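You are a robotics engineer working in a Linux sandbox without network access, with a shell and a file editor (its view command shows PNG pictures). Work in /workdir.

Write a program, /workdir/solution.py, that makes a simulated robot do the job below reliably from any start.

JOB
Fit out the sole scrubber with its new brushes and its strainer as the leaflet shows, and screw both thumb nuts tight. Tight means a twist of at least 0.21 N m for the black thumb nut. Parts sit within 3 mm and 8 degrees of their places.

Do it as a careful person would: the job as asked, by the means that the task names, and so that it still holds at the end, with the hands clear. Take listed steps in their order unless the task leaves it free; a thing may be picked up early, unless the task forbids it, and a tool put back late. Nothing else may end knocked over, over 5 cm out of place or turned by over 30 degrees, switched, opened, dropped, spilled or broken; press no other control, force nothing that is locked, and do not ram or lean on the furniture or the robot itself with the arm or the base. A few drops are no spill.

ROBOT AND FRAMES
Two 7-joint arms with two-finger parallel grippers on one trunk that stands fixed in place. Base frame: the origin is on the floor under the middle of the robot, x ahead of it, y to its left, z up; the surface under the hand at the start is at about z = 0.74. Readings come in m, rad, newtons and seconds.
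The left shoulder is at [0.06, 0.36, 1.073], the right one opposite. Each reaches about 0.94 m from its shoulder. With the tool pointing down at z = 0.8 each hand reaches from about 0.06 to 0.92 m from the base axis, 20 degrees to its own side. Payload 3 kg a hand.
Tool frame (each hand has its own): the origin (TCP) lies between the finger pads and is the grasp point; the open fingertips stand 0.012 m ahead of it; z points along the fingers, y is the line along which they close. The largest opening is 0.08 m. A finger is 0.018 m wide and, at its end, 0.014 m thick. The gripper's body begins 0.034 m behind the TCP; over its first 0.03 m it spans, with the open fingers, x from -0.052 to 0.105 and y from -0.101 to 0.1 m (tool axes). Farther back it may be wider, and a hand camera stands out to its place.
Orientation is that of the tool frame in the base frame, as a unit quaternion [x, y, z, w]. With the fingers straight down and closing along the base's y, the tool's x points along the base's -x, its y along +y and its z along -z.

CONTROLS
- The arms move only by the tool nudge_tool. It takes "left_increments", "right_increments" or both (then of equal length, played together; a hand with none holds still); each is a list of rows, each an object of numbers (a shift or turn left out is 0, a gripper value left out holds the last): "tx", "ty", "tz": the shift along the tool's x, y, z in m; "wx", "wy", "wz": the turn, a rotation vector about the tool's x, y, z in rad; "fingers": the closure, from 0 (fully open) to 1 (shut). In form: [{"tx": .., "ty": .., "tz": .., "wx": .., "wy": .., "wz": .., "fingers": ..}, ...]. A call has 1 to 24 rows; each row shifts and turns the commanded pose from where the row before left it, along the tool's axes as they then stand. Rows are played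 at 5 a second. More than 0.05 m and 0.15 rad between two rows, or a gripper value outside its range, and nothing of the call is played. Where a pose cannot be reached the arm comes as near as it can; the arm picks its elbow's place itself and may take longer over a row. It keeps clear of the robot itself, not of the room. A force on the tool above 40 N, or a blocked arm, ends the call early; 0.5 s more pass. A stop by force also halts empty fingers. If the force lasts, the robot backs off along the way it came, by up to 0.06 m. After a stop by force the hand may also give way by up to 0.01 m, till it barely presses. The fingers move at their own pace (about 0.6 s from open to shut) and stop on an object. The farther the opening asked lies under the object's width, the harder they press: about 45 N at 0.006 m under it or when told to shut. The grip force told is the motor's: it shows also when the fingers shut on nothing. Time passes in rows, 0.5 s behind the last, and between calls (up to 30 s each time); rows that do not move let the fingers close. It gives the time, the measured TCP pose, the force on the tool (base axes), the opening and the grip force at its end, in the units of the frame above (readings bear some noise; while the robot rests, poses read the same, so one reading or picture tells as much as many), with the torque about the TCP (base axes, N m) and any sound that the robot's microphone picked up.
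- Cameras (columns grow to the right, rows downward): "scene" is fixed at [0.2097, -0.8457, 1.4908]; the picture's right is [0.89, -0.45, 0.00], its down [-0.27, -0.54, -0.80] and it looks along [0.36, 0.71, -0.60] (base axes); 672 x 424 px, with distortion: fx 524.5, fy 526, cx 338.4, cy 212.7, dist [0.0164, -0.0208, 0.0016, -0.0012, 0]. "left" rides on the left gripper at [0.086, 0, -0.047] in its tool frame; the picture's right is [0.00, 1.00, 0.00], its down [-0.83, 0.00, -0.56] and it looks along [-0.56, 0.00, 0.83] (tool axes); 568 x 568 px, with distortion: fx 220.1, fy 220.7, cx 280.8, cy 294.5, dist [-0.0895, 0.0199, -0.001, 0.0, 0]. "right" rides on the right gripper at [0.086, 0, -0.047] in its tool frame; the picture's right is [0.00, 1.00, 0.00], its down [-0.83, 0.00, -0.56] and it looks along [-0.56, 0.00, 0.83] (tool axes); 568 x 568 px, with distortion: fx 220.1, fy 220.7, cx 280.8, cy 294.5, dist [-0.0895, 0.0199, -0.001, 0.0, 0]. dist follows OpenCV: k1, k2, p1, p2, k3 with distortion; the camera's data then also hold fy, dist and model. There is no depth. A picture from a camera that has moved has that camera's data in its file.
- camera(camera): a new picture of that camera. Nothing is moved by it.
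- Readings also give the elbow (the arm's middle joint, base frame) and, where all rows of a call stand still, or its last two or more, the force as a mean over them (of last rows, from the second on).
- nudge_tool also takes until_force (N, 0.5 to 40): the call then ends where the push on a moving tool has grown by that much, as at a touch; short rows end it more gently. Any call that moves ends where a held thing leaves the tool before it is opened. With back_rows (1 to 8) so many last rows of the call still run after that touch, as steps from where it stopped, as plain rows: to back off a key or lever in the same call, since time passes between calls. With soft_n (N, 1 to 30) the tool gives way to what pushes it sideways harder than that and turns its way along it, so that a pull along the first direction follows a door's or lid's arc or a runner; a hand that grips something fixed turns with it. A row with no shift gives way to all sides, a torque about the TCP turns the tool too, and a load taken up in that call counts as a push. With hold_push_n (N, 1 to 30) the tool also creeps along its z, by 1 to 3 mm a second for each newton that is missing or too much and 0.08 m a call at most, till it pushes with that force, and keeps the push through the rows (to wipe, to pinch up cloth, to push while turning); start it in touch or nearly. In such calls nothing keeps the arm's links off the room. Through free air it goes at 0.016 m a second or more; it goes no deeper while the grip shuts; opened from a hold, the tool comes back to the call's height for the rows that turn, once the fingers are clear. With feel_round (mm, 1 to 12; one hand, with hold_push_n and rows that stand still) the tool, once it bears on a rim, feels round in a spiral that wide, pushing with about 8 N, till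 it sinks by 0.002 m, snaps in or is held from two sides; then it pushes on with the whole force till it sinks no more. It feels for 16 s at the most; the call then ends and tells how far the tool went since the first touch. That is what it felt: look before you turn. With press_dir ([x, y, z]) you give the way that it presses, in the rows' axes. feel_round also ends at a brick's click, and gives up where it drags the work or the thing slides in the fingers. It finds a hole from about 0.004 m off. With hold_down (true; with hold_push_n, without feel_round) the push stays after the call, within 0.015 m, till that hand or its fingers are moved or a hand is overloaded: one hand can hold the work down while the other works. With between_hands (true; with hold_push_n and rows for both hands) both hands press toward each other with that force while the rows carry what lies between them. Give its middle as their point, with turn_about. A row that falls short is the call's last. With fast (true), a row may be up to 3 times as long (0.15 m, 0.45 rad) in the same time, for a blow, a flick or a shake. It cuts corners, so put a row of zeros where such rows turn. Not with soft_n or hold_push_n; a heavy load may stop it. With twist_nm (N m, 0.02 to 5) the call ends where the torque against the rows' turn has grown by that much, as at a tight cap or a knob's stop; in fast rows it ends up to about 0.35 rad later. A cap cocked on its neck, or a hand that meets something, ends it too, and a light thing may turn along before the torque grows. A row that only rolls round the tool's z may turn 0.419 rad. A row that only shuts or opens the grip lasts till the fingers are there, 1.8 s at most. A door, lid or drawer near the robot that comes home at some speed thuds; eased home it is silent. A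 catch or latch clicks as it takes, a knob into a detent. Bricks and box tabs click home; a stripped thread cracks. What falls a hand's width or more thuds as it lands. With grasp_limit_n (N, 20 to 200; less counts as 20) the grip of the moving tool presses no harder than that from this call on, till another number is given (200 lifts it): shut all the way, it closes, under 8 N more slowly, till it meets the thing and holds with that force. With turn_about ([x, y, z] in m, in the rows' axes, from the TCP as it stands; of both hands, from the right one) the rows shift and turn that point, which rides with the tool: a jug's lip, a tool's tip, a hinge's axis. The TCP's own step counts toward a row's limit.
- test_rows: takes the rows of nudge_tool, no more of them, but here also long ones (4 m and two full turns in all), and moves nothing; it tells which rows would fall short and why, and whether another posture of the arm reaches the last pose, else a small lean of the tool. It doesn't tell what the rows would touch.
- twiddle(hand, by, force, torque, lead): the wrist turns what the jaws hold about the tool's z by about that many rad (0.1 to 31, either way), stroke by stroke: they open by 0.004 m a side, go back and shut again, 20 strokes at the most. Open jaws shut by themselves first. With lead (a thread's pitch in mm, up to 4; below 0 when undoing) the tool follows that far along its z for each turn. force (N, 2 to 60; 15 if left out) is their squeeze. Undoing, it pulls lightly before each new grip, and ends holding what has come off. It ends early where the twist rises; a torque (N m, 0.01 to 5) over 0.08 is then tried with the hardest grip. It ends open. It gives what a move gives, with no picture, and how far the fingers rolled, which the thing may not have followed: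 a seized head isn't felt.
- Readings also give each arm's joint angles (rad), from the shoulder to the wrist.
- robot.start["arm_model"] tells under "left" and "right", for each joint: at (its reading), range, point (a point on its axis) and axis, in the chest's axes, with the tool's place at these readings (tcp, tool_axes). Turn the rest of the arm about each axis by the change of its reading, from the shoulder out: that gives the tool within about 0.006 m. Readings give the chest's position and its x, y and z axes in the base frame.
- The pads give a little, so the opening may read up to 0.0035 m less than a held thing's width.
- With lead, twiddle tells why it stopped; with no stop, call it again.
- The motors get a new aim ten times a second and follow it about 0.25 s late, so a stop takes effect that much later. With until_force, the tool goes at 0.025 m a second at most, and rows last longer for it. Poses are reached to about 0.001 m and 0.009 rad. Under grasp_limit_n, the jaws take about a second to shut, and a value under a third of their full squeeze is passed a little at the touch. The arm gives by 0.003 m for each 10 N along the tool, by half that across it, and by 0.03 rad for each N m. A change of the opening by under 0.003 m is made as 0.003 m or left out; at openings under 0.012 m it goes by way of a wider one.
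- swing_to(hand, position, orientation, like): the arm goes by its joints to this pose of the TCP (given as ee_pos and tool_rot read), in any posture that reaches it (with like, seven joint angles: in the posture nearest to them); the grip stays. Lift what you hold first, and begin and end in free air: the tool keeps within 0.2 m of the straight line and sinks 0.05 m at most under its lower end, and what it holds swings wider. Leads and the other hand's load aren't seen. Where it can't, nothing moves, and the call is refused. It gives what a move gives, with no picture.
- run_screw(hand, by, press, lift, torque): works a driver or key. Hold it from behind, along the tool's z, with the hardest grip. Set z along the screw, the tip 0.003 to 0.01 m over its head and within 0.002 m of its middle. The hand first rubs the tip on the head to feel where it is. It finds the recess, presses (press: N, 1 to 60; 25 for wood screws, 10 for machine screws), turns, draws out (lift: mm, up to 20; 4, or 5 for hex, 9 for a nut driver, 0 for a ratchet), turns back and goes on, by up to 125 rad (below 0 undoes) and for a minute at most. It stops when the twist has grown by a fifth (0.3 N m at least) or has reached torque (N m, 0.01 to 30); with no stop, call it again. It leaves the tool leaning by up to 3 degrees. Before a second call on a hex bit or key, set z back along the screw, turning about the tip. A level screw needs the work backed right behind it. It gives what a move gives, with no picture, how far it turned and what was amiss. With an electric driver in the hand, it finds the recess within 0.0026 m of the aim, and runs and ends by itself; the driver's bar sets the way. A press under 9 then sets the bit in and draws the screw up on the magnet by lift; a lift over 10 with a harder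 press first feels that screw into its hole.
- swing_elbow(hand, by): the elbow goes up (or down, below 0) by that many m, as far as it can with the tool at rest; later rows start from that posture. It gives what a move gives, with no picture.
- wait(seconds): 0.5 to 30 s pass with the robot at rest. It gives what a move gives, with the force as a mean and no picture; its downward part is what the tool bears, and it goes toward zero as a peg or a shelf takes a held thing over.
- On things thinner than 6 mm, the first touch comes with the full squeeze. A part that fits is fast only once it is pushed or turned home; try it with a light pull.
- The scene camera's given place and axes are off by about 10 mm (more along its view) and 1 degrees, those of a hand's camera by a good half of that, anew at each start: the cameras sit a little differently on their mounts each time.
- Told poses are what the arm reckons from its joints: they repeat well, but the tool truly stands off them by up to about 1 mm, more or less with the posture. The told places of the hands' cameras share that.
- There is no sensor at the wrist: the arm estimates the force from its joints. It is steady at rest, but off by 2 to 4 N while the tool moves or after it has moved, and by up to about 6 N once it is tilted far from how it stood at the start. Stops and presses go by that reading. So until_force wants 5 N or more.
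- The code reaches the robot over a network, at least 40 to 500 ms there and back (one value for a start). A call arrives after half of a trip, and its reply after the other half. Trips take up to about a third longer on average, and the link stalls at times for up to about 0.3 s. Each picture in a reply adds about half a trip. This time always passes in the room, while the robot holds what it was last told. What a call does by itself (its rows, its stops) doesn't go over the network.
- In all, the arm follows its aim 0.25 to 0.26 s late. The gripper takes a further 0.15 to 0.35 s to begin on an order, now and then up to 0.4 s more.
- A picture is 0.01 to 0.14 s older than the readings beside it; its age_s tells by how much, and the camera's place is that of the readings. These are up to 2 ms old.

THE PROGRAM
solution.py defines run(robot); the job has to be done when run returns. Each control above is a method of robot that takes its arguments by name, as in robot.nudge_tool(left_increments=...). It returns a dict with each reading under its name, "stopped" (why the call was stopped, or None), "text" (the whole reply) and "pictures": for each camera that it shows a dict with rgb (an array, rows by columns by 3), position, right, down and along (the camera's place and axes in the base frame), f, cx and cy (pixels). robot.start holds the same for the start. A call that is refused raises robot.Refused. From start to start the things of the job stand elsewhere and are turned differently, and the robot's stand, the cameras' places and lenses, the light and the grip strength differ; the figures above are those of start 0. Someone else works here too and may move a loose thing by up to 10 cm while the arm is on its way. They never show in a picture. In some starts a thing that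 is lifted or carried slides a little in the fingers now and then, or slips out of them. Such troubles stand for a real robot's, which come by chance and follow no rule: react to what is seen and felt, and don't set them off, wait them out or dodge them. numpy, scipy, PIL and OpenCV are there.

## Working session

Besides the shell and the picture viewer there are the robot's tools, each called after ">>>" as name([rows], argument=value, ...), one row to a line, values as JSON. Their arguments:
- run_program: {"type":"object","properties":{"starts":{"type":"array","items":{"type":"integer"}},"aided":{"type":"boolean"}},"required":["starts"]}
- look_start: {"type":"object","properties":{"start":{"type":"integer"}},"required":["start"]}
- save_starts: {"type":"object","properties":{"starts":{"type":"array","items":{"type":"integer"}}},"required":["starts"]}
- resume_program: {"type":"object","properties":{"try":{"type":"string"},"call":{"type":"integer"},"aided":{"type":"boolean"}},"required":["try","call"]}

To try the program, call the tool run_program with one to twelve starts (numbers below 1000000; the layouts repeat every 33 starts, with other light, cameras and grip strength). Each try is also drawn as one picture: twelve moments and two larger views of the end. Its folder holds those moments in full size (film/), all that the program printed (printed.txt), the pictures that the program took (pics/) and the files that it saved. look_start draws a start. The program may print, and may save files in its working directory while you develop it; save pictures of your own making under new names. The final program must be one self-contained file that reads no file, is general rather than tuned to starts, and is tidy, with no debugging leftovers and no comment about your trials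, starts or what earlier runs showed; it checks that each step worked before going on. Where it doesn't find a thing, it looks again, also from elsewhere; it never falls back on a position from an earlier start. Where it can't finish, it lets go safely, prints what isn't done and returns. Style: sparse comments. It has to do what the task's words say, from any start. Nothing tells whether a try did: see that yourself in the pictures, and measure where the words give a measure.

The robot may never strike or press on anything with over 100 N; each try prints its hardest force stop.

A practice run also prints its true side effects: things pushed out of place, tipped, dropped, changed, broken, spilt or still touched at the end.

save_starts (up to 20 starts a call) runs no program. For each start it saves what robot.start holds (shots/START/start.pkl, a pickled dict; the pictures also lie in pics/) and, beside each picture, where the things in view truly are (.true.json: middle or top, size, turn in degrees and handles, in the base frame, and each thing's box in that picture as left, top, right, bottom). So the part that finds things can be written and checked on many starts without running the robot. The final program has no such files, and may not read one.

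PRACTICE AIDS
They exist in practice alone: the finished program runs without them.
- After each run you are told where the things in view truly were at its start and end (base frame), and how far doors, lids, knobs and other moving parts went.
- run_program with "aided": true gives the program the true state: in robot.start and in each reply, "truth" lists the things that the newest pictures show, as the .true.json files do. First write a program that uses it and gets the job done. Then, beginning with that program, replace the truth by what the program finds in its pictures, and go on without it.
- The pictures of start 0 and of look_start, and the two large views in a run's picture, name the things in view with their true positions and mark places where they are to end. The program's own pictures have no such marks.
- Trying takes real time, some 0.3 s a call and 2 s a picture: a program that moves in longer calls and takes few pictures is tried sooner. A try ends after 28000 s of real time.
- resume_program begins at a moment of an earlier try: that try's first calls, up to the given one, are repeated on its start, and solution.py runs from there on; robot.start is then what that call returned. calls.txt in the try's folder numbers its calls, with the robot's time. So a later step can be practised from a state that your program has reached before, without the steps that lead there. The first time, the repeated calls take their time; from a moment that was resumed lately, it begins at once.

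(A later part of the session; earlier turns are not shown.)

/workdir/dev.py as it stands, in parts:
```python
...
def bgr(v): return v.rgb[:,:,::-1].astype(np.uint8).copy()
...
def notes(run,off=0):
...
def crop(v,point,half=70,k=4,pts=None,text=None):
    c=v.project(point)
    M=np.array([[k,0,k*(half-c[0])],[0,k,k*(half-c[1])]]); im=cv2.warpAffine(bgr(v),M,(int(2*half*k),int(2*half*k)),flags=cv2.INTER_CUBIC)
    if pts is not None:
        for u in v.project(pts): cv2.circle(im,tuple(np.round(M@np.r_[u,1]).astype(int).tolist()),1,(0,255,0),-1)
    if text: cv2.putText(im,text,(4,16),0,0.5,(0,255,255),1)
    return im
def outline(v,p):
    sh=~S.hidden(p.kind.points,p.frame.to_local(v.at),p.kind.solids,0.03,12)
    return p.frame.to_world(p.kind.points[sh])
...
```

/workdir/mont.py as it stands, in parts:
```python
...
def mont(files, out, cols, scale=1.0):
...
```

>>> run_program(starts=[132,133,134,135,136,137,138,139,140,141,142,143])

```text
start 132: the program ran to its end; ended at 1357 s after 552 calls; force stops 0; side effects: none; picture: runs/031_start132/film.png
truly, at the start (base frame, m): splash disc middle [0.475, 0.185, 0.747], turned -166.0 degrees; black brush ring middle [0.66, 0.306, 0.75], turned 39.0 degrees; orange spacer middle [0.575, 0.179, 0.747], turned 178.0 degrees; blue brush ring middle [0.654, 0.43, 0.75], turned -60.0 degrees; orange spacer middle [0.448, 0.437, 0.747], turned -149.0 degrees; white brush ring middle [0.536, 0.319, 0.75], turned -45.0 degrees; clamp flange middle [0.798, 0.481, 0.746], turned -14.0 degrees; red strip brush middle [0.8, 0.292, 0.757], turned 153.0 degrees; splash disc middle [0.652, -0.458, 0.747], turned 175.0 degrees; black brush ring middle [0.899, -0.299, 0.75], turned -53.0 degrees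; orange spacer middle [0.517, -0.222, 0.747], turned -8.0 degrees; blue brush ring middle [0.897, -0.425, 0.75], turned 59.0 degrees; orange spacer middle [0.536, -0.366, 0.747], turned -37.0 degrees; white brush ring middle [0.746, -0.249, 0.75], turned 27.0 degrees; clamp flange middle [0.693, -0.332, 0.746], turned -139.0 degrees; red strip brush middle [0.794, -0.12, 0.757], turned 16.0 degrees
truly, at the end (base frame, m): splash disc middle [0.685, 0.082, 0.797], turned -166.0 degrees; black brush ring middle [0.685, 0.082, 0.814], turned 30.0 degrees; blue brush ring middle [0.685, 0.082, 0.848], turned -69.0 degrees; white brush ring middle [0.685, 0.082, 0.882], turned -55.0 degrees; clamp flange middle [0.685, 0.083, 0.898], turned -24.0 degrees; red strip brush middle [0.686, 0.025, 0.796], turned 90.0 degrees; splash disc middle [0.685, -0.082, 0.797], turned -171.0 degrees; black brush ring middle [0.685, -0.082, 0.814], turned -54.0 degrees; orange spacer middle [0.685, -0.082, 0.865], turned 3.0 degrees; blue brush ring middle [0.685, -0.082, 0.848], turned 69.0 degrees; orange spacer middle [0.685, -0.082, 0.831], turned -27.0 degrees; white brush ring middle [0.686, -0.082, 0.882], turned 37.0 degrees; clamp flange middle [0.685, -0.083, 0.898], turned -133.0 degrees; red strip brush middle [0.686, -0.025, 0.796], turned 90.0 degrees; drain strainer middle [0.608, 0.0, 0.794], turned 86.0 degrees; black thumb nut middle [0.685, 0.082, 0.914], turned 115.0 degrees

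start 133: the program ran to its end; ended at 1244 s after 556 calls; force stops 0; side effects: none; picture: runs/031_start133/film.png
truly, at the start (base frame, m): splash disc middle [0.684, 0.032, 0.747], turned 176.0 degrees; black brush ring middle [0.473, 0.153, 0.75], turned 92.0 degrees; orange spacer middle [0.785, -0.076, 0.747], turned 8.0 degrees; blue brush ring middle [0.512, 0.029, 0.75], turned -40.0 degrees; orange spacer middle [0.631, 0.284, 0.747], turned -126.0 degrees; white brush ring middle [0.658, 0.133, 0.75], turned 54.0 degrees; clamp flange middle [0.773, 0.328, 0.746], turned 12.0 degrees; red strip brush middle [0.792, 0.03, 0.757], turned -165.0 degrees; splash disc middle [0.467, -0.078, 0.747], turned 175.0 degrees; black brush ring middle [0.44, -0.474, 0.75], turned 145.0 degrees; orange spacer middle [0.743, -0.169, 0.747], turned -65.0 degrees; blue brush ring middle [0.594, -0.399, 0.75], turned 143.0 degrees; orange spacer middle [0.806, -0.184, 0.747], turned -96.0 degrees; white brush ring middle [0.665, -0.538, 0.75], turned -52.0 degrees; clamp flange middle [0.772, -0.464, 0.746], turned 1.0 degrees; red strip brush middle [0.703, -0.377, 0.757], turned 125.0 degrees
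truly, at the end (base frame, m): splash disc middle [0.635, -0.068, 0.797], turned -118.0 degrees; black brush ring middle [0.635, -0.068, 0.814], turned 92.0 degrees; blue brush ring middle [0.635, -0.068, 0.848], turned -28.0 degrees; white brush ring middle [0.635, -0.067, 0.882], turned 53.0 degrees; clamp flange middle [0.635, -0.068, 0.898], turned 2.0 degrees; red strip brush middle [0.634, -0.124, 0.796], turned -90.0 degrees; splash disc middle [0.635, -0.232, 0.797], turned 165.0 degrees; black brush ring middle [0.636, -0.232, 0.814], turned 145.0 degrees; orange spacer middle [0.635, -0.232, 0.865], turned -67.0 degrees; blue brush ring middle [0.635, -0.232, 0.848], turned 143.0 degrees; orange spacer middle [0.634, -0.232, 0.831], turned -97.0 degrees; white brush ring middle [0.635, -0.232, 0.882], turned -51.0 degrees; clamp flange middle [0.635, -0.232, 0.898], turned 0.0 degrees; red strip brush middle [0.636, -0.175, 0.796], turned 90.0 degrees; drain strainer middle [0.557, -0.15, 0.794], turned 48.0 degrees; black thumb nut middle [0.635, -0.068, 0.914], turned 68.0 degrees

start 134: the program ran to its end; ended at 1552 s after 774 calls; force stops 0; side effects: none; picture: runs/031_start134/film.png
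truly, at the start (base frame, m): splash disc middle [0.558, 0.09, 0.747], turned 126.0 degrees; black brush ring middle [0.716, 0.31, 0.75], turned -178.0 degrees; orange spacer middle [0.442, 0.092, 0.747], turned -83.0 degrees; blue brush ring middle [0.554, 0.351, 0.75], turned 99.0 degrees; orange spacer middle [0.384, 0.198, 0.747], turned 51.0 degrees; white brush ring middle [0.749, 0.217, 0.75], turned -3.0 degrees; clamp flange middle [0.795, 0.111, 0.746], turned 54.0 degrees; red strip brush middle [0.761, -0.022, 0.757], turned -37.0 degrees; splash disc middle [0.403, -0.163, 0.747], turned 38.0 degrees; black brush ring middle [0.79, -0.41, 0.75], turned -105.0 degrees; orange spacer middle [0.652, -0.365, 0.747], turned 95.0 degrees; blue brush ring middle [0.489, -0.517, 0.75], turned 79.0 degrees; orange spacer middle [0.776, -0.159, 0.747], turned -179.0 degrees; white brush ring middle [0.806, -0.5, 0.75], turned 110.0 degrees; clamp flange middle [0.565, -0.386, 0.746], turned -63.0 degrees; red strip brush middle [0.776, -0.308, 0.757], turned 152.0 degrees
truly, at the end (base frame, m): splash disc middle [0.635, -0.232, 0.797], turned 105.0 degrees; black brush ring middle [0.635, -0.068, 0.814], turned -85.0 degrees; blue brush ring middle [0.635, -0.068, 0.848], turned 90.0 degrees; orange spacer middle [0.635, -0.232, 0.831], turned 40.0 degrees; white brush ring middle [0.636, -0.068, 0.882], turned -13.0 degrees; clamp flange middle [0.635, -0.068, 0.898], turned 65.0 degrees; red strip brush middle [0.635, -0.125, 0.796], turned -91.0 degrees; splash disc middle [0.635, -0.068, 0.797], turned 39.0 degrees; black brush ring middle [0.635, -0.232, 0.814], turned -95.0 degrees; blue brush ring middle [0.635, -0.232, 0.848], turned 88.0 degrees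; orange spacer middle [0.635, -0.232, 0.865], turned -134.0 degrees; white brush ring middle [0.635, -0.232, 0.882], turned 110.0 degrees; clamp flange middle [0.635, -0.232, 0.898], turned -33.0 degrees; red strip brush middle [0.634, -0.175, 0.796], turned 90.0 degrees; drain strainer middle [0.557, -0.15, 0.794], turned 128.0 degrees; black thumb nut middle [0.635, -0.068, 0.914], turned 82.0 degrees

start 135: the program ran to its end; ended at 1501 s after 657 calls; force stops 0; side effects: none; picture: runs/031_start135/film.png
truly, at the start (base frame, m): splash disc middle [0.518, 0.319, 0.747], turned 60.0 degrees; black brush ring middle [0.847, 0.494, 0.75], turned 100.0 degrees; orange spacer middle [0.68, 0.289, 0.747], turned 70.0 degrees; blue brush ring middle [0.841, 0.401, 0.75], turned -7.0 degrees; orange spacer middle [0.733, 0.404, 0.747], turned 48.0 degrees; white brush ring middle [0.636, 0.394, 0.75], turned -60.0 degrees; clamp flange middle [0.682, 0.509, 0.746], turned -174.0 degrees; red strip brush middle [0.787, 0.176, 0.757], turned -123.0 degrees; splash disc middle [0.757, 0.05, 0.747], turned 56.0 degrees; black brush ring middle [0.464, 0.031, 0.75], turned -131.0 degrees; orange spacer middle [0.646, -0.373, 0.747], turned 94.0 degrees; blue brush ring middle [0.511, -0.279, 0.75], turned 126.0 degrees; orange spacer middle [0.754, -0.033, 0.747], turned -177.0 degrees; white brush ring middle [0.744, -0.288, 0.75], turned -34.0 degrees; clamp flange middle [0.673, -0.163, 0.746], turned -45.0 degrees; red strip brush middle [0.788, -0.2, 0.757], turned -77.0 degrees
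truly, at the end (base frame, m): splash disc middle [0.635, 0.182, 0.797], turned 81.0 degrees; black brush ring middle [0.635, 0.018, 0.814], turned 69.0 degrees; blue brush ring middle [0.635, 0.182, 0.848], turned -8.0 degrees; white brush ring middle [0.635, 0.182, 0.882], turned -60.0 degrees; clamp flange middle [0.635, 0.182, 0.898], turned -179.0 degrees; red strip brush middle [0.636, 0.125, 0.796], turned -90.0 degrees; splash disc middle [0.635, 0.018, 0.797], turned 27.0 degrees; black brush ring middle [0.635, 0.182, 0.814], turned -134.0 degrees; blue brush ring middle [0.635, 0.018, 0.848], turned 135.0 degrees; orange spacer middle [0.635, 0.018, 0.865], turned -106.0 degrees; white brush ring middle [0.635, 0.018, 0.882], turned -24.0 degrees; clamp flange middle [0.635, 0.017, 0.898], turned -34.0 degrees; red strip brush middle [0.634, 0.076, 0.796], turned -90.0 degrees; drain strainer middle [0.556, 0.1, 0.794], turned 87.0 degrees; black thumb nut middle [0.635, 0.182, 0.914], turned -178.0 degrees; black thumb nut middle [0.635, 0.018, 0.914], turned -172.0 degrees

start 136: the program ran to its end; ended at 691 s after 424 calls; force stops 0; side effects: none; picture: runs/031_start136/film.png
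truly, at the start (base frame, m): splash disc middle [0.613, 0.389, 0.747], turned 78.0 degrees; black brush ring middle [0.463, 0.53, 0.75], turned 56.0 degrees; orange spacer middle [0.685, 0.306, 0.747], turned -121.0 degrees; blue brush ring middle [0.778, 0.156, 0.75], turned -138.0 degrees; orange spacer middle [0.618, 0.322, 0.747], turned 26.0 degrees; white brush ring middle [0.537, 0.288, 0.75], turned -142.0 degrees; clamp flange middle [0.605, 0.48, 0.746], turned 67.0 degrees; red strip brush middle [0.762, 0.292, 0.757], turned 148.0 degrees; splash disc middle [0.555, -0.304, 0.747], turned 97.0 degrees; black brush ring middle [0.666, -0.242, 0.75], turned -16.0 degrees; orange spacer middle [0.481, -0.274, 0.747], turned -44.0 degrees; blue brush ring middle [0.621, -0.464, 0.75], turned -72.0 degrees; orange spacer middle [0.747, -0.303, 0.747], turned 45.0 degrees; white brush ring middle [0.464, -0.037, 0.75], turned 26.0 degrees; clamp flange middle [0.744, -0.211, 0.746], turned 45.0 degrees; red strip brush middle [0.444, 0.09, 0.757], turned -175.0 degrees
truly, at the end (base frame, m): splash disc middle [0.613, 0.389, 0.747], turned 78.0 degrees; black brush ring middle [0.463, 0.53, 0.75], turned 56.0 degrees; orange spacer middle [0.685, 0.306, 0.747], turned -121.0 degrees; blue brush ring middle [0.778, 0.156, 0.75], turned -138.0 degrees; orange spacer middle [0.618, 0.322, 0.747], turned 26.0 degrees; white brush ring middle [0.537, 0.288, 0.75], turned -142.0 degrees; clamp flange middle [0.605, 0.48, 0.746], turned 67.0 degrees; red strip brush middle [0.762, 0.292, 0.757], turned 148.0 degrees; splash disc middle [0.555, -0.304, 0.747], turned 97.0 degrees; black brush ring middle [0.666, -0.242, 0.75], turned -16.0 degrees; orange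 spacer middle [0.481, -0.274, 0.747], turned -44.0 degrees; blue brush ring middle [0.621, -0.464, 0.75], turned -72.0 degrees; orange spacer middle [0.747, -0.303, 0.747], turned 45.0 degrees; white brush ring middle [0.464, -0.037, 0.75], turned 26.0 degrees; clamp flange middle [0.744, -0.211, 0.746], turned 45.0 degrees; red strip brush middle [0.444, 0.09, 0.757], turned -175.0 degrees
Stopped: a strainer could not be fitted: none is to be seen. Not fitted: strainer, red strip brush, red strip brush, splash disc, splash disc, black ring, black ring, spacer, spacer, blue ring, blue ring, spacer, spacer, white ring, white ring, clamp flange, clamp flange, thumb nut, thumb nut

start 137: the program ran to its end; ended at 1393 s after 633 calls; force stops 0; side effects: none; picture: runs/031_start137/film.png
truly, at the start (base frame, m): splash disc middle [0.476, 0.232, 0.747], turned 166.0 degrees; black brush ring middle [0.725, 0.225, 0.75], turned 105.0 degrees; orange spacer middle [0.39, 0.34, 0.747], turned 101.0 degrees; blue brush ring middle [0.764, -0.003, 0.75], turned -101.0 degrees; orange spacer middle [0.628, 0.398, 0.747], turned -129.0 degrees; white brush ring middle [0.606, 0.314, 0.75], turned -85.0 degrees; clamp flange middle [0.594, 0.487, 0.746], turned 135.0 degrees; red strip brush middle [0.729, 0.384, 0.757], turned -179.0 degrees; splash disc middle [0.394, -0.033, 0.747], turned 125.0 degrees; black brush ring middle [0.469, 0.114, 0.75], turned -13.0 degrees; orange spacer middle [0.53, -0.15, 0.747], turned -81.0 degrees; blue brush ring middle [0.543, -0.45, 0.75], turned 160.0 degrees; orange spacer middle [0.725, -0.322, 0.747], turned -6.0 degrees; white brush ring middle [0.651, -0.398, 0.75], turned -87.0 degrees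; clamp flange middle [0.762, -0.255, 0.746], turned -17.0 degrees; red strip brush middle [0.637, -0.149, 0.757], turned -114.0 degrees
truly, at the end (base frame, m): splash disc middle [0.636, 0.132, 0.797], turned -142.0 degrees; black brush ring middle [0.635, -0.032, 0.814], turned 96.0 degrees; blue brush ring middle [0.635, -0.032, 0.848], turned 109.0 degrees; white brush ring middle [0.635, 0.132, 0.882], turned -94.0 degrees; clamp flange middle [0.635, 0.133, 0.898], turned 126.0 degrees; red strip brush middle [0.636, 0.076, 0.796], turned -90.0 degrees; splash disc middle [0.635, -0.032, 0.797], turned 125.0 degrees; black brush ring middle [0.635, 0.132, 0.814], turned -24.0 degrees; orange spacer middle [0.635, -0.032, 0.865], turned -101.0 degrees; blue brush ring middle [0.635, 0.132, 0.848], turned 170.0 degrees; white brush ring middle [0.635, -0.032, 0.882], turned -77.0 degrees; clamp flange middle [0.635, -0.032, 0.898], turned -6.0 degrees; red strip brush middle [0.636, 0.025, 0.796], turned -90.0 degrees; drain strainer middle [0.557, 0.051, 0.794], turned 63.0 degrees; black thumb nut middle [0.635, 0.132, 0.914], turned 123.0 degrees; black thumb nut middle [0.635, -0.032, 0.914], turned 118.0 degrees

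start 138: the program ran to its end; ended at 1521 s after 665 calls; force stops 0; side effects: none; picture: runs/031_start138/film.png
truly, at the start (base frame, m): splash disc middle [0.628, 0.088, 0.747], turned 85.0 degrees; black brush ring middle [0.43, 0.05, 0.75], turned 159.0 degrees; orange spacer middle [0.731, 0.112, 0.747], turned 2.0 degrees; blue brush ring middle [0.685, 0.212, 0.75], turned -113.0 degrees; orange spacer middle [0.548, 0.261, 0.747], turned -105.0 degrees; white brush ring middle [0.701, 0.345, 0.75], turned -91.0 degrees; clamp flange middle [0.81, 0.139, 0.746], turned 86.0 degrees; red strip brush middle [0.849, 0.214, 0.757], turned 105.0 degrees; splash disc middle [0.823, -0.158, 0.747], turned 170.0 degrees; black brush ring middle [0.491, -0.238, 0.75], turned 8.0 degrees; orange spacer middle [0.84, -0.299, 0.747], turned 85.0 degrees; blue brush ring middle [0.866, -0.516, 0.75], turned -67.0 degrees; orange spacer middle [0.703, -0.29, 0.747], turned -50.0 degrees; white brush ring middle [0.708, -0.485, 0.75], turned -25.0 degrees; clamp flange middle [0.552, -0.554, 0.746], turned -166.0 degrees; red strip brush middle [0.631, -0.367, 0.757], turned 161.0 degrees
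truly, at the end (base frame, m): splash disc middle [0.685, -0.017, 0.797], turned 135.0 degrees; black brush ring middle [0.685, -0.018, 0.814], turned 158.0 degrees; blue brush ring middle [0.685, -0.018, 0.848], turned -123.0 degrees; white brush ring middle [0.685, -0.018, 0.882], turned -101.0 degrees; clamp flange middle [0.684, -0.018, 0.898], turned 86.0 degrees; red strip brush middle [0.684, -0.075, 0.796], turned 90.0 degrees; splash disc middle [0.686, -0.182, 0.797], turned 152.0 degrees; black brush ring middle [0.686, -0.182, 0.814], turned 8.0 degrees; orange spacer middle [0.685, -0.182, 0.831], turned 65.0 degrees; blue brush ring middle [0.685, -0.182, 0.848], turned -57.0 degrees; orange spacer middle [0.686, -0.182, 0.865], turned -119.0 degrees; white brush ring middle [0.685, -0.182, 0.882], turned -24.0 degrees; clamp flange middle [0.685, -0.182, 0.898], turned -155.0 degrees; red strip brush middle [0.686, -0.124, 0.796], turned 90.0 degrees; drain strainer middle [0.607, -0.099, 0.794], turned 49.0 degrees; black thumb nut middle [0.685, -0.018, 0.914], turned -126.0 degrees

start 139: the program ran to its end; ended at 1242 s after 557 calls; force stops 0; side effects: none; picture: runs/031_start139/film.png
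truly, at the start (base frame, m): splash disc middle [0.462, -0.005, 0.747], turned 106.0 degrees; black brush ring middle [0.482, 0.381, 0.75], turned 100.0 degrees; orange spacer middle [0.787, 0.175, 0.747], turned 117.0 degrees; blue brush ring middle [0.626, 0.37, 0.75], turned -104.0 degrees; orange spacer middle [0.754, 0.314, 0.747], turned 72.0 degrees; white brush ring middle [0.893, 0.23, 0.75], turned -114.0 degrees; clamp flange middle [0.485, 0.259, 0.746], turned 130.0 degrees; red strip brush middle [0.703, 0.15, 0.757], turned 63.0 degrees; splash disc middle [0.765, -0.244, 0.747], turned 107.0 degrees; black brush ring middle [0.5, -0.087, 0.75], turned 83.0 degrees; orange spacer middle [0.532, -0.273, 0.747], turned -33.0 degrees; blue brush ring middle [0.43, -0.207, 0.75], turned 150.0 degrees; orange spacer middle [0.652, -0.226, 0.747], turned 150.0 degrees; white brush ring middle [0.447, -0.318, 0.75], turned -167.0 degrees; clamp flange middle [0.738, -0.382, 0.746], turned 75.0 degrees; red strip brush middle [0.616, -0.364, 0.757], turned 156.0 degrees
truly, at the end (base frame, m): splash disc middle [0.635, 0.032, 0.797], turned 100.0 degrees; black brush ring middle [0.635, 0.032, 0.814], turned 90.0 degrees; blue brush ring middle [0.636, 0.032, 0.848], turned -114.0 degrees; orange spacer middle [0.635, -0.133, 0.831], turned 62.0 degrees; white brush ring middle [0.635, 0.032, 0.882], turned -84.0 degrees; clamp flange middle [0.635, 0.032, 0.898], turned 120.0 degrees; red strip brush middle [0.636, -0.026, 0.796], turned 90.0 degrees; splash disc middle [0.635, -0.132, 0.797], turned 116.0 degrees; black brush ring middle [0.635, -0.132, 0.814], turned 73.0 degrees; blue brush ring middle [0.635, -0.132, 0.848], turned 147.0 degrees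; orange spacer middle [0.635, -0.132, 0.865], turned 81.0 degrees; white brush ring middle [0.635, -0.132, 0.882], turned -156.0 degrees; clamp flange middle [0.635, -0.133, 0.898], turned 84.0 degrees; red strip brush middle [0.636, -0.076, 0.796], turned 90.0 degrees; drain strainer middle [0.558, -0.05, 0.794], turned -158.0 degrees; black thumb nut middle [0.635, 0.032, 0.914], turned 112.0 degrees

start 140: the program ran to its end; ended at 1309 s after 549 calls; force stops 0; side effects: none; picture: runs/031_start140/film.png
truly, at the start (base frame, m): splash disc middle [0.613, 0.143, 0.747], turned -152.0 degrees; black brush ring middle [0.641, 0.395, 0.75], turned 13.0 degrees; orange spacer middle [0.72, 0.418, 0.747], turned 60.0 degrees; blue brush ring middle [0.828, 0.354, 0.75], turned 34.0 degrees; orange spacer middle [0.754, 0.129, 0.747], turned -1.0 degrees; white brush ring middle [0.446, 0.1, 0.75], turned 114.0 degrees; clamp flange middle [0.524, 0.252, 0.746], turned -34.0 degrees; red strip brush middle [0.717, 0.213, 0.757], turned -9.0 degrees; splash disc middle [0.486, -0.253, 0.747], turned 4.0 degrees; black brush ring middle [0.758, -0.207, 0.75], turned -34.0 degrees; orange spacer middle [0.55, -0.319, 0.747], turned 141.0 degrees; blue brush ring middle [0.859, -0.323, 0.75], turned -108.0 degrees; orange spacer middle [0.579, -0.25, 0.747], turned 163.0 degrees; white brush ring middle [0.748, -0.457, 0.75], turned 26.0 degrees; clamp flange middle [0.408, -0.271, 0.746], turned -162.0 degrees; red strip brush middle [0.722, -0.331, 0.757], turned -180.0 degrees
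truly, at the end (base frame, m): splash disc middle [0.635, 0.033, 0.797], turned -96.0 degrees; black brush ring middle [0.635, 0.032, 0.814], turned 4.0 degrees; blue brush ring middle [0.635, 0.032, 0.848], turned 24.0 degrees; white brush ring middle [0.635, 0.033, 0.882], turned 114.0 degrees; clamp flange middle [0.635, -0.131, 0.898], turned -45.0 degrees; red strip brush middle [0.636, -0.024, 0.796], turned -90.0 degrees; splash disc middle [0.635, -0.132, 0.797], turned 9.0 degrees; black brush ring middle [0.635, -0.132, 0.814], turned -6.0 degrees; orange spacer middle [0.635, -0.132, 0.831], turned 155.0 degrees; blue brush ring middle [0.636, -0.132, 0.848], turned -137.0 degrees; orange spacer middle [0.635, -0.132, 0.865], turned 114.0 degrees; white brush ring middle [0.635, -0.132, 0.882], turned 35.0 degrees; clamp flange middle [0.635, 0.033, 0.898], turned -153.0 degrees; red strip brush middle [0.636, -0.075, 0.796], turned 90.0 degrees; drain strainer middle [0.558, -0.049, 0.794], turned 131.0 degrees; black thumb nut middle [0.635, 0.032, 0.914], turned -134.0 degrees

start 141: the program ran to its end; ended at 1555 s after 657 calls; force stops 0; side effects: none; picture: runs/031_start141/film.png
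truly, at the start (base frame, m): splash disc middle [0.799, -0.115, 0.747], turned 86.0 degrees; black brush ring middle [0.777, 0.265, 0.75], turned -68.0 degrees; orange spacer middle [0.512, 0.306, 0.747], turned 50.0 degrees; blue brush ring middle [0.469, 0.103, 0.75], turned -16.0 degrees; orange spacer middle [0.652, 0.139, 0.747], turned -70.0 degrees; white brush ring middle [0.587, 0.198, 0.75], turned -1.0 degrees; clamp flange middle [0.407, 0.243, 0.746], turned 171.0 degrees; red strip brush middle [0.808, 0.159, 0.757], turned -6.0 degrees; splash disc middle [0.49, 0.013, 0.747], turned 119.0 degrees; black brush ring middle [0.767, -0.247, 0.75], turned -176.0 degrees; orange spacer middle [0.707, -0.439, 0.747], turned 71.0 degrees; blue brush ring middle [0.591, -0.428, 0.75], turned 167.0 degrees; orange spacer middle [0.543, -0.287, 0.747], turned -35.0 degrees; white brush ring middle [0.627, -0.535, 0.75], turned 169.0 degrees; clamp flange middle [0.924, -0.41, 0.746], turned -45.0 degrees; red strip brush middle [0.475, -0.393, 0.757], turned 174.0 degrees
truly, at the end (base frame, m): splash disc middle [0.635, 0.032, 0.797], turned 59.0 degrees; black brush ring middle [0.635, 0.032, 0.814], turned -78.0 degrees; orange spacer middle [0.635, 0.032, 0.831], turned 40.0 degrees; blue brush ring middle [0.636, 0.032, 0.848], turned -16.0 degrees; orange spacer middle [0.635, 0.033, 0.865], turned -10.0 degrees; white brush ring middle [0.635, 0.033, 0.882], turned -10.0 degrees; clamp flange middle [0.635, -0.132, 0.898], turned 161.0 degrees; red strip brush middle [0.636, -0.025, 0.796], turned -90.0 degrees; splash disc middle [0.635, -0.132, 0.797], turned 119.0 degrees; black brush ring middle [0.635, -0.132, 0.814], turned -166.0 degrees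; orange spacer middle [0.634, -0.132, 0.831], turned 82.0 degrees; blue brush ring middle [0.635, -0.132, 0.848], turned 177.0 degrees; orange spacer middle [0.635, -0.132, 0.865], turned -46.0 degrees; white brush ring middle [0.635, -0.132, 0.882], turned 179.0 degrees; clamp flange middle [0.635, 0.033, 0.898], turned -62.0 degrees; red strip brush middle [0.636, -0.074, 0.796], turned 90.0 degrees

start 142: the program ran to its end; ended at 1287 s after 568 calls; force stops 0; side effects: none; picture: runs/031_start142/film.png
truly, at the start (base frame, m): splash disc middle [0.637, 0.367, 0.747], turned 160.0 degrees; black brush ring middle [0.544, 0.356, 0.75], turned -10.0 degrees; orange spacer middle [0.551, 0.235, 0.747], turned 141.0 degrees; blue brush ring middle [0.647, 0.263, 0.75], turned 148.0 degrees; orange spacer middle [0.756, 0.13, 0.747], turned 100.0 degrees; white brush ring middle [0.455, 0.206, 0.75], turned 69.0 degrees; clamp flange middle [0.882, 0.341, 0.746], turned 64.0 degrees; red strip brush middle [0.767, 0.221, 0.757], turned 129.0 degrees; splash disc middle [0.456, -0.077, 0.747], turned -118.0 degrees; black brush ring middle [0.462, 0.069, 0.75], turned -155.0 degrees; orange spacer middle [0.827, -0.029, 0.747], turned -38.0 degrees; blue brush ring middle [0.672, -0.161, 0.75], turned 64.0 degrees; orange spacer middle [0.837, -0.37, 0.747], turned 113.0 degrees; white brush ring middle [0.668, -0.442, 0.75], turned 91.0 degrees; clamp flange middle [0.8, -0.088, 0.746], turned -113.0 degrees; red strip brush middle [0.777, -0.301, 0.757], turned 66.0 degrees
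truly, at the end (base frame, m): splash disc middle [0.635, 0.132, 0.797], turned 150.0 degrees; black brush ring middle [0.635, 0.132, 0.814], turned -21.0 degrees; blue brush ring middle [0.634, 0.132, 0.848], turned -162.0 degrees; white brush ring middle [0.635, 0.132, 0.882], turned 69.0 degrees; clamp flange middle [0.635, 0.132, 0.898], turned 64.0 degrees; red strip brush middle [0.636, 0.075, 0.796], turned 90.0 degrees; splash disc middle [0.635, -0.031, 0.797], turned -118.0 degrees; black brush ring middle [0.635, -0.031, 0.814], turned -154.0 degrees; blue brush ring middle [0.635, -0.032, 0.848], turned 113.0 degrees; white brush ring middle [0.635, -0.032, 0.882], turned 101.0 degrees; clamp flange middle [0.635, -0.032, 0.898], turned -113.0 degrees; red strip brush middle [0.636, 0.025, 0.796], turned 91.0 degrees; drain strainer middle [0.556, 0.051, 0.794], turned -61.0 degrees; black thumb nut middle [0.635, 0.132, 0.914], turned -31.0 degrees; black thumb nut middle [0.635, -0.032, 0.914], turned -128.0 degrees

start 143: the program ran to its end; ended at 1906 s after 765 calls; force stops 2, the hardest at 51 N; side effects: none; picture: runs/031_start143/film.png
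truly, at the start (base frame, m): splash disc middle [0.565, 0.183, 0.747], turned -176.0 degrees; black brush ring middle [0.56, 0.289, 0.75], turned -148.0 degrees; orange spacer middle [0.804, 0.238, 0.747], turned -63.0 degrees; blue brush ring middle [0.48, 0.126, 0.75], turned -172.0 degrees; orange spacer middle [0.795, 0.181, 0.747], turned -179.0 degrees; white brush ring middle [0.373, 0.245, 0.75], turned 77.0 degrees; clamp flange middle [0.4, 0.114, 0.746], turned 2.0 degrees; red strip brush middle [0.683, 0.23, 0.757], turned 172.0 degrees; splash disc middle [0.428, -0.065, 0.747], turned -42.0 degrees; black brush ring middle [0.788, -0.197, 0.75], turned -62.0 degrees; orange spacer middle [0.689, -0.229, 0.747], turned -80.0 degrees; blue brush ring middle [0.596, -0.44, 0.75], turned -163.0 degrees; orange spacer middle [0.403, -0.428, 0.747], turned -113.0 degrees; white brush ring middle [0.713, -0.317, 0.75], turned 156.0 degrees; clamp flange middle [0.483, -0.237, 0.746], turned -72.0 degrees; red strip brush middle [0.836, -0.311, 0.757], turned -27.0 degrees
truly, at the end (base frame, m): splash disc middle [0.635, -0.132, 0.797], turned 164.0 degrees; black brush ring middle [0.635, 0.033, 0.814], turned -158.0 degrees; orange spacer middle [0.635, 0.033, 0.831], turned -91.0 degrees; blue brush ring middle [0.635, 0.033, 0.848], turned -172.0 degrees; orange spacer middle [0.635, -0.132, 0.831], turned 172.0 degrees; white brush ring middle [0.636, -0.132, 0.882], turned 67.0 degrees; clamp flange middle [0.635, 0.033, 0.898], turned 2.0 degrees; red strip brush middle [0.635, -0.024, 0.796], turned 90.0 degrees; splash disc middle [0.635, 0.032, 0.797], turned -42.0 degrees; black brush ring middle [0.635, -0.132, 0.814], turned -52.0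 degrees; orange spacer middle [0.635, -0.132, 0.865], turned -150.0 degrees; blue brush ring middle [0.635, -0.132, 0.848], turned -154.0 degrees; orange spacer middle [0.635, 0.032, 0.865], turned -102.0 degrees; white brush ring middle [0.635, 0.032, 0.882], turned 166.0 degrees; clamp flange middle [0.635, -0.132, 0.898], turned -62.0 degrees; red strip brush middle [0.634, -0.074, 0.796], turned -90.0 degrees
Stopped: a thumb nut could not be fitted: none is to be seen. Not fitted: thumb nut
```

```bash
cd /workdir && python ev.py 031 | cut -c1-900; cut -c1-200 runs/031_start136/log.txt | head -40
```

```text
== runs/031_start132 
77 strainer l5 (0.83,0.11) y-80 t-10>-10 r0 peck
== runs/031_start133 
SHORT [0.477, 0.608, 1.041, 0.006, -0.004, 0.004] [0.48, 0.62, 1.04, 0;
== runs/031_start134 
126 red strip brush r0 (0.75,-0.03) y53 t0>0 r0 STAGE 
239 black ring l0 (0.72,0.31) y0 t0>0 r0 thud MISHAP it slipped from the fingers; i S13/13 
418 spacer r0 (0.65,-0.36) y-50 t0>0 r0 gap-23.0 MISHAP the fingers did not close on it; i i S8/8 
630 thumb nut r0 (0.57,-0.45) y0 t0>0 r0 thud MISHAP it slipped from the fingers; i i S2/2 
693 thumb nut l0 (0.49,0.02) y-10 t0>0 r0 peck peck 
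733 thumb nut r0 (0.60,-0.38) y-40 t0>0 r0 peck peck
== runs/031_start135 
77 strainer r4 (0.91,-0.26) y10 t-20>-20 r0 peck 
130 red strip brush l0 (0.79,0.18) y-34 t0>0 r0 STAGE 
219 black ring l0 (0.47,0.03) y-10 t0>0 r0 DESCENT [-0.5, -0.5, 17.9, 4.3, -6.0, 0.5] [-0.8, -1.0, -0.8]; MISHAP something is in the hand's way; i i S14/14 
477 white ring l0 (0.64,0.40) y0 t0>0 r0 seated0.20/0.09 
578 thumb nut l0 (0.44,0.50) y10 t0>0 r0 peck peck peck
== runs/031_start136 Stopped: a strainer could not be fitted: none is to be seen. Not fitted: strainer, red strip brush, red strip brush, splash disc, splash disc, black ring, black ring, spacer, spacer, blue ring, blue ring, spacer, spacer, white ring, white ring, clamp flange, clamp flange, thumb nut, thumb nut
77 strainer l12 (0.81,0.00) y-170 t30>30 r0 peck peck peck peck peck peck peck peck peck peck peck peck peck peck peck peck peck peck peck peck peck peck peck peck peck peck MISHAP it does not go into its place; i i i i i i S19/19 
286 strainer r5 (0.80,0.00) y50 t-10>-10 r0 thud MISHAP it slipped from the fingers; i i i i i i S18/19 MISHAP none is to be seen; i i i i S18/19 MISHAP none is to be seen; i i i i i i S18/19 MISHAP none is to be seen;
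== runs/031_start137 
126 red strip brush l14 (0.73,0.35) y-89 t10>10 r0 peck 
155 splash disc l0 (0.48,0.23) y0 t0>0 r0 gap-24.6 MISHAP the fingers did not close on it; i i S16/16 
239 splash disc l0 (0.57,0.25) y-60 t0>0 r0 peck 
588 thumb nut l0 (0.79,0.15) y0 t0>0 r0 peck peck peck
== runs/031_start138 
77 strainer r0 (0.49,-0.13) y10 t0>0 r0 gap-13.0 MISHAP the fingers did not close on it; SHORT [0.29, -0.309, 0.985, -1.69, -0.082, 0.002] [0.279, -0.322, 0.85; TRAVEL the arm fell short [0.29, -0.31, 0.984, -1.695, -0.088, -0.0] [; i i i SHORT [0.278, -0.341, 0.98, -0.616, -0.075, 0.001] [0.278, -0.389, 0.8; TRAVEL the arm fell short [0.288, -0.373, 0.984, -0.51, -0.089, 0.0] [; SHORT [0.276, -0.388, 0.97, -1.922, -0.087, 0.003] [0.278, -0.389, 0.8; TRAVEL the arm fell short [0.28, -0.391, 0.968, -1.912, -0.082, -0.002; i SHORT [0.452, 0.465, 1.028, -0.293, -0.017, -0.006] [0.48, 0.62, 1.04,; i i S19/19 
396 blue ring l0 (0.69,0.21) y0 t0>0 r0 peck 
526 white ring l0 (0.70,0.34) y0 t0>0 r0 peck
== runs/031_start139 
424 white ring l4 (0.89,0.23) y-40 t-20>-20 r0 seated0.19/0.08
== runs/031_start140 
126 red strip brush r14 (0.72,-0.29) y90 t10>10 r0 SHORT [0.476, 0.62, 1.039, 0.006, -0.002, -0.0] [0.48, 0.62, 1.04, 0.0; peck
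== runs/031_start141 
77 strainer l1 (0.78,0.07) y30 t0>0 r0 MISHAP it slipped from the fingers; i i i i i i S19/19 
603 thumb nut l0 (0.67,0.41) y0 t0>0 r0 peck peck peck peck
== runs/031_start142 
373 spacer r5 (0.83,-0.03) y20 t-12>-12 r8 STAGE
== runs/031_start143 Stopped: a thumb nut could not be fitted: none is to be seen. Not fitted: thumb nut
394 white ring r0 (0.71,-0.32) y0 t0>0 r0 seated0.23/0.09 
492 thumb nut l0 (0.70,0.33) y0 t0>0 r0 peck peck peck peck peck peck peck peck peck peck peck peck peck peck peck peck peck peck peck SHORT [0.6, 0.0, 0.9, -4.8, 0.0, -0.0] [0.704, 0.334, 0.797, 0.0, 0.0,; STOP stopped (left hand): the force on the tool passed its limit at 51; STOP stopped in row 2 (left hand): the force on the tool passed its li; TRAVEL stopped in row 2 (left hand): the force on the tool passed its ; MISHAP it does not run down its thread; i S1/2 
661 thumb nut r0 (0.63,-0.27) y50 t0>0 r0 MISHAP none is to be seen; i S0/1 MISHAP none is to be seen; S0/1 MISHAP none is to be seen;
20 cal left [-0.5, 5.7, -6.3, -0.2, -3.0, 1.7] [0.616, 0.049, 0.79] 0.0022 True
40 cal right [0.758, 0.608, -2.211, -3.662, 0.772, 0.197] [0.614, 0.05, 0.79] 0.0025 True
77 survey 19 of 19
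77 strainer left 11.9 [0.806, 0.003, 0.769, -2.967, 0.524, 0.0] [0.558, 0.049, 0.806, -2.618, 0.524, 0.0] Place
81  look 0.29 [4.9, 0.2] q [0.2, 1.0, 0.5, 1.2, -1.1, 0.8, -1.9] w 11
86  gap -0.5 [-0.2, 0.2, -0.115] 26.5
90  body [-0.8, -0.2] -0.0003 q [0.0, 0.2, 0.6, 2.1, -0.9, 0.8, -1.3] w 2
95  in [0.0, 0.0] [-0.3, -0.3, 10.5] 5 [0.6, -0.2, -0.3]
102  in [-1.2, 0.0] [1.4, 0.9, 9.7] 5 [0.7, 0.7, -1.0]
106  in [1.2, 0.0] [-1.4, -0.8, 10.2] 5 [0.9, -0.1, 0.6]
110  in [0.0, -1.2] [-0.0, 1.7, 9.5] 5 [1.1, 0.1, -1.0]
114  in [0.0, 1.2] [0.4, -0.7, 9.5] 5 [0.6, 0.5, -0.3]
119  in [-1.2, -1.2] [0.7, 1.5, 8.8] 5 [0.6, 1.0, 0.5]
126  in [-1.2, 1.2] [1.5, -0.3, 8.9] 5 [1.3, -0.7, 1.3]
133  in [1.2, -1.2] [-1.8, 0.6, 9.0] 5 [0.3, -1.7, 1.3]
137  in [1.2, 1.2] [-0.8, -1.8, 9.0] 5 [0.9, 0.0, -0.8]
142  in [-2.4, 0.0] [2.3, 1.2, 8.3] 5 [1.0, 1.6, 1.1]
147  in [2.4, 0.0] [-1.9, -1.1, 9.0] 5 [0.9, 0.0, 0.7]
151  in [-2.4, -1.2] [1.5, 1.5, 8.2] 5 [2.8, -2.0, 1.2]
158  in [-2.4, 1.2] [2.7, 0.3, 8.4] 5 [0.8, 0.9, 0.5]
162  in [2.4, -1.2] [-2.7, -0.4, 8.8] 5 [0.9, -0.6, -1.8]
168  in [2.4, 1.2] [-0.9, -2.1, 9.3] 5 [0.5, 0.1, 1.2]
173  in [0.0, -2.4] [-1.1, 1.8, 8.4] 5 [-0.1, 2.1, 0.2]
179  in [0.0, 2.4] [2.0, -2.2, 9.0] 5 [0.1, 0.4, 1.0]
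183  in [-1.2, -2.4] [-0.0, 2.1, 8.0] 5 [0.0, -0.3, 1.9]
188  in [-1.2, 2.4] [3.0, -1.2, 8.8] 5 [0.6, -0.6, 0.1]
192  in [1.2, -2.4] [-2.9, 1.4, 8.7] 5 [1.0, -0.2, 0.9]
197  in [1.2, 2.4] [0.7, -2.8, 9.1] 5 [0.7, -0.2, 0.9]
201  in [-3.6, 0.0] [3.3, 1.6, 7.4] 5 [0.8, 1.6, 0.8]
209  in [3.6, 0.0] [-3.1, -1.0, 8.4] 5 [1.7, 1.2, 0.0]
213  in [-2.4, -2.4] [1.3, 2.8, 7.7] 5 [2.6, 0.3, 0.6]
217  in [-2.4, 2.4] [3.3, -0.5, 8.3] 5 [0.6, 0.8, -1.1]
221  in [2.4, -2.4] [-3.8, 0.5, 8.7] 5 [0.9, 0.3, 0.4]
225  in [2.4, 2.4] [-1.1, -3.3, 10.1] 5 [1.1, 0.1, 1.0]
228  laid [-0.1, -0.4, 1.4, 6.1, 2.3, 0.9]
232  MISHAP it does not go into its place
270  inspect strainer [1040.0, 308.8] 0 0:0.00 89:0.00 115:0.00 180:0.00 true []
278  inspect strainer [800.4, 2.6] 2 0:0.37 89:0.15 115:0.26 180:0.23 true []
278  inspect strainer [980.5, 648.4] 0 0:0.00 89:0.00 115:0.00 180:0.00 true []
278  inspect strainer [1038.6, 361.2] 0 0:0.00 89:0.00 115:0.00 180:0.00 true []
```

```bash
cd /workdir && cut -c1-220 runs/031_start136/log.txt | sed -n '44,62p'; cat > t32.py <<'EOF'
from dev import *
N_=notes('031_start136')
print([(n['label'],n['call']) for n in N_ if n['label'] not in('sv','insp')])
ims=[]
for n in N_:
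    if n['label'] in('pick','grip'):
        p=n.part; ims.append(crop(n.v,p.middle,50,3.2,outline(n.v,p),n['label']+str(n['call'])))
    if n['label'] in('lost','in'): ims.append(cv2.resize(bgr(n.v),(320,320)))
sv=[n for n in N_ if n['label']=='sv'][24:36]
for k in(0,1,2,6,7,8): ims.append(cv2.resize(bgr(sv[k].v),(320,320)))
mont(ims,4)
EOF
python t32.py; cat mont.py
```

```text
286 strainer right 4.6 [0.802, 0.001, 0.767, 0.873, -0.175, 0.0] [0.556, 0.05, 0.805, 0.175, -0.175, 0.0] Place
292  look 0.44 [-1.8, 1.3] q [0.2, 1.2, 0.5, 0.8, -0.4, 1.0, -0.3] w 15
297  gap -0.5 [-1.1, -0.2, 1.397] 25.5
299   SOUND heard: thud
299   STOP stopped in row 14 (right hand): the held thing left the tool; the commanded pose is now the measured one
299   TRAVEL stopped in row 14 (right hand): the held thing left the tool; the commanded pose is now the measured one [0.557, 0.05, 0.982, 0.175, -0.181, -0.002] [0.556, 0.05, 0.98, 0.175, -0.175, 0.0]
301  MISHAP it slipped from the fingers
338  inspect strainer [939.3, 284.6] 0 0:0.00 89:0.00 115:0.00 180:0.00 true []
338  inspect strainer [1037.5, 416.9] 0 0:0.00 89:0.00 115:0.00 180:0.00 true []
338  inspect strainer [1035.3, 370.7] 0 0:0.00 89:0.00 115:0.00 180:0.00 true []
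338  inspect strainer [1051.7, -554.1] 0 0:0.00 89:0.00 115:0.00 180:0.00 true []
341  inspect strainer [904.7, 267.7] 1 0:0.00 89:0.14 115:0.10 180:0.03 true []
341  inspect strainer [1028.7, 280.8] 0 0:0.00 89:0.00 115:0.00 180:0.00 true []
341 survey 18 of 19
341  MISHAP none is to be seen
378  inspect strainer [923.2, 668.5] 0 0:0.00 89:0.00 115:0.00 180:0.00 true []
378  inspect strainer [1036.1, 363.4] 0 0:0.00 89:0.00 115:0.00 180:0.00 true []
378  inspect strainer [1036.1, 309.9] 0 0:0.00 89:0.00 115:0.00 180:0.00 true []
378  inspect strainer [1032.8, -281.6] 0 0:0.00 89:0.00 115:0.00 180:0.00 true []
[('survey', 77), ('pick', 81), ('grip', 86), ('over', 90), ('in', 97), ('laid', 230), ('survey', 286), ('pick', 292), ('grip', 297), ('lost', 301), ('survey', 341), ('survey', 378), ('survey', 423)]
import sys, cv2, numpy as np
def mont(files, out, cols, scale=1.0):
    ims=[cv2.imread(f) if isinstance(f,str) else f for f in files]
    ims=[cv2.resize(i,None,fx=scale,fy=scale,interpolation=cv2.INTER_CUBIC if scale>1 else cv2.INTER_AREA) for i in ims]
    h=max(i.shape[0] for i in ims); w=max(i.shape[1] for i in ims)
    rows=(len(ims)+cols-1)//cols
    M=np.zeros((rows*h,cols*w,3),np.uint8)
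    for k,i in enumerate(ims):
        M[k//cols*h:k//cols*h+i.shape[0],k%cols*w:k%cols*w+i.shape[1]]=i
    cv2.imwrite(out,M)
if __name__=='__main__':
    mont(sys.argv[4:],sys.argv[1],int(sys.argv[2]),float(sys.argv[3]))Traceback (most recent call last):
  File "/workdir/t32.py", line 11, in <module>
    mont(ims,4)
    ~~~~^^^^^^^
TypeError: mont() missing 1 required positional argument: 'cols'
```

```bash
cd /workdir && sed -i 's/^mont(ims,4)/mont(ims,"v\/a.png",4)/' t32.py && python t32.py >/dev/null
```

```text
(no output)
```

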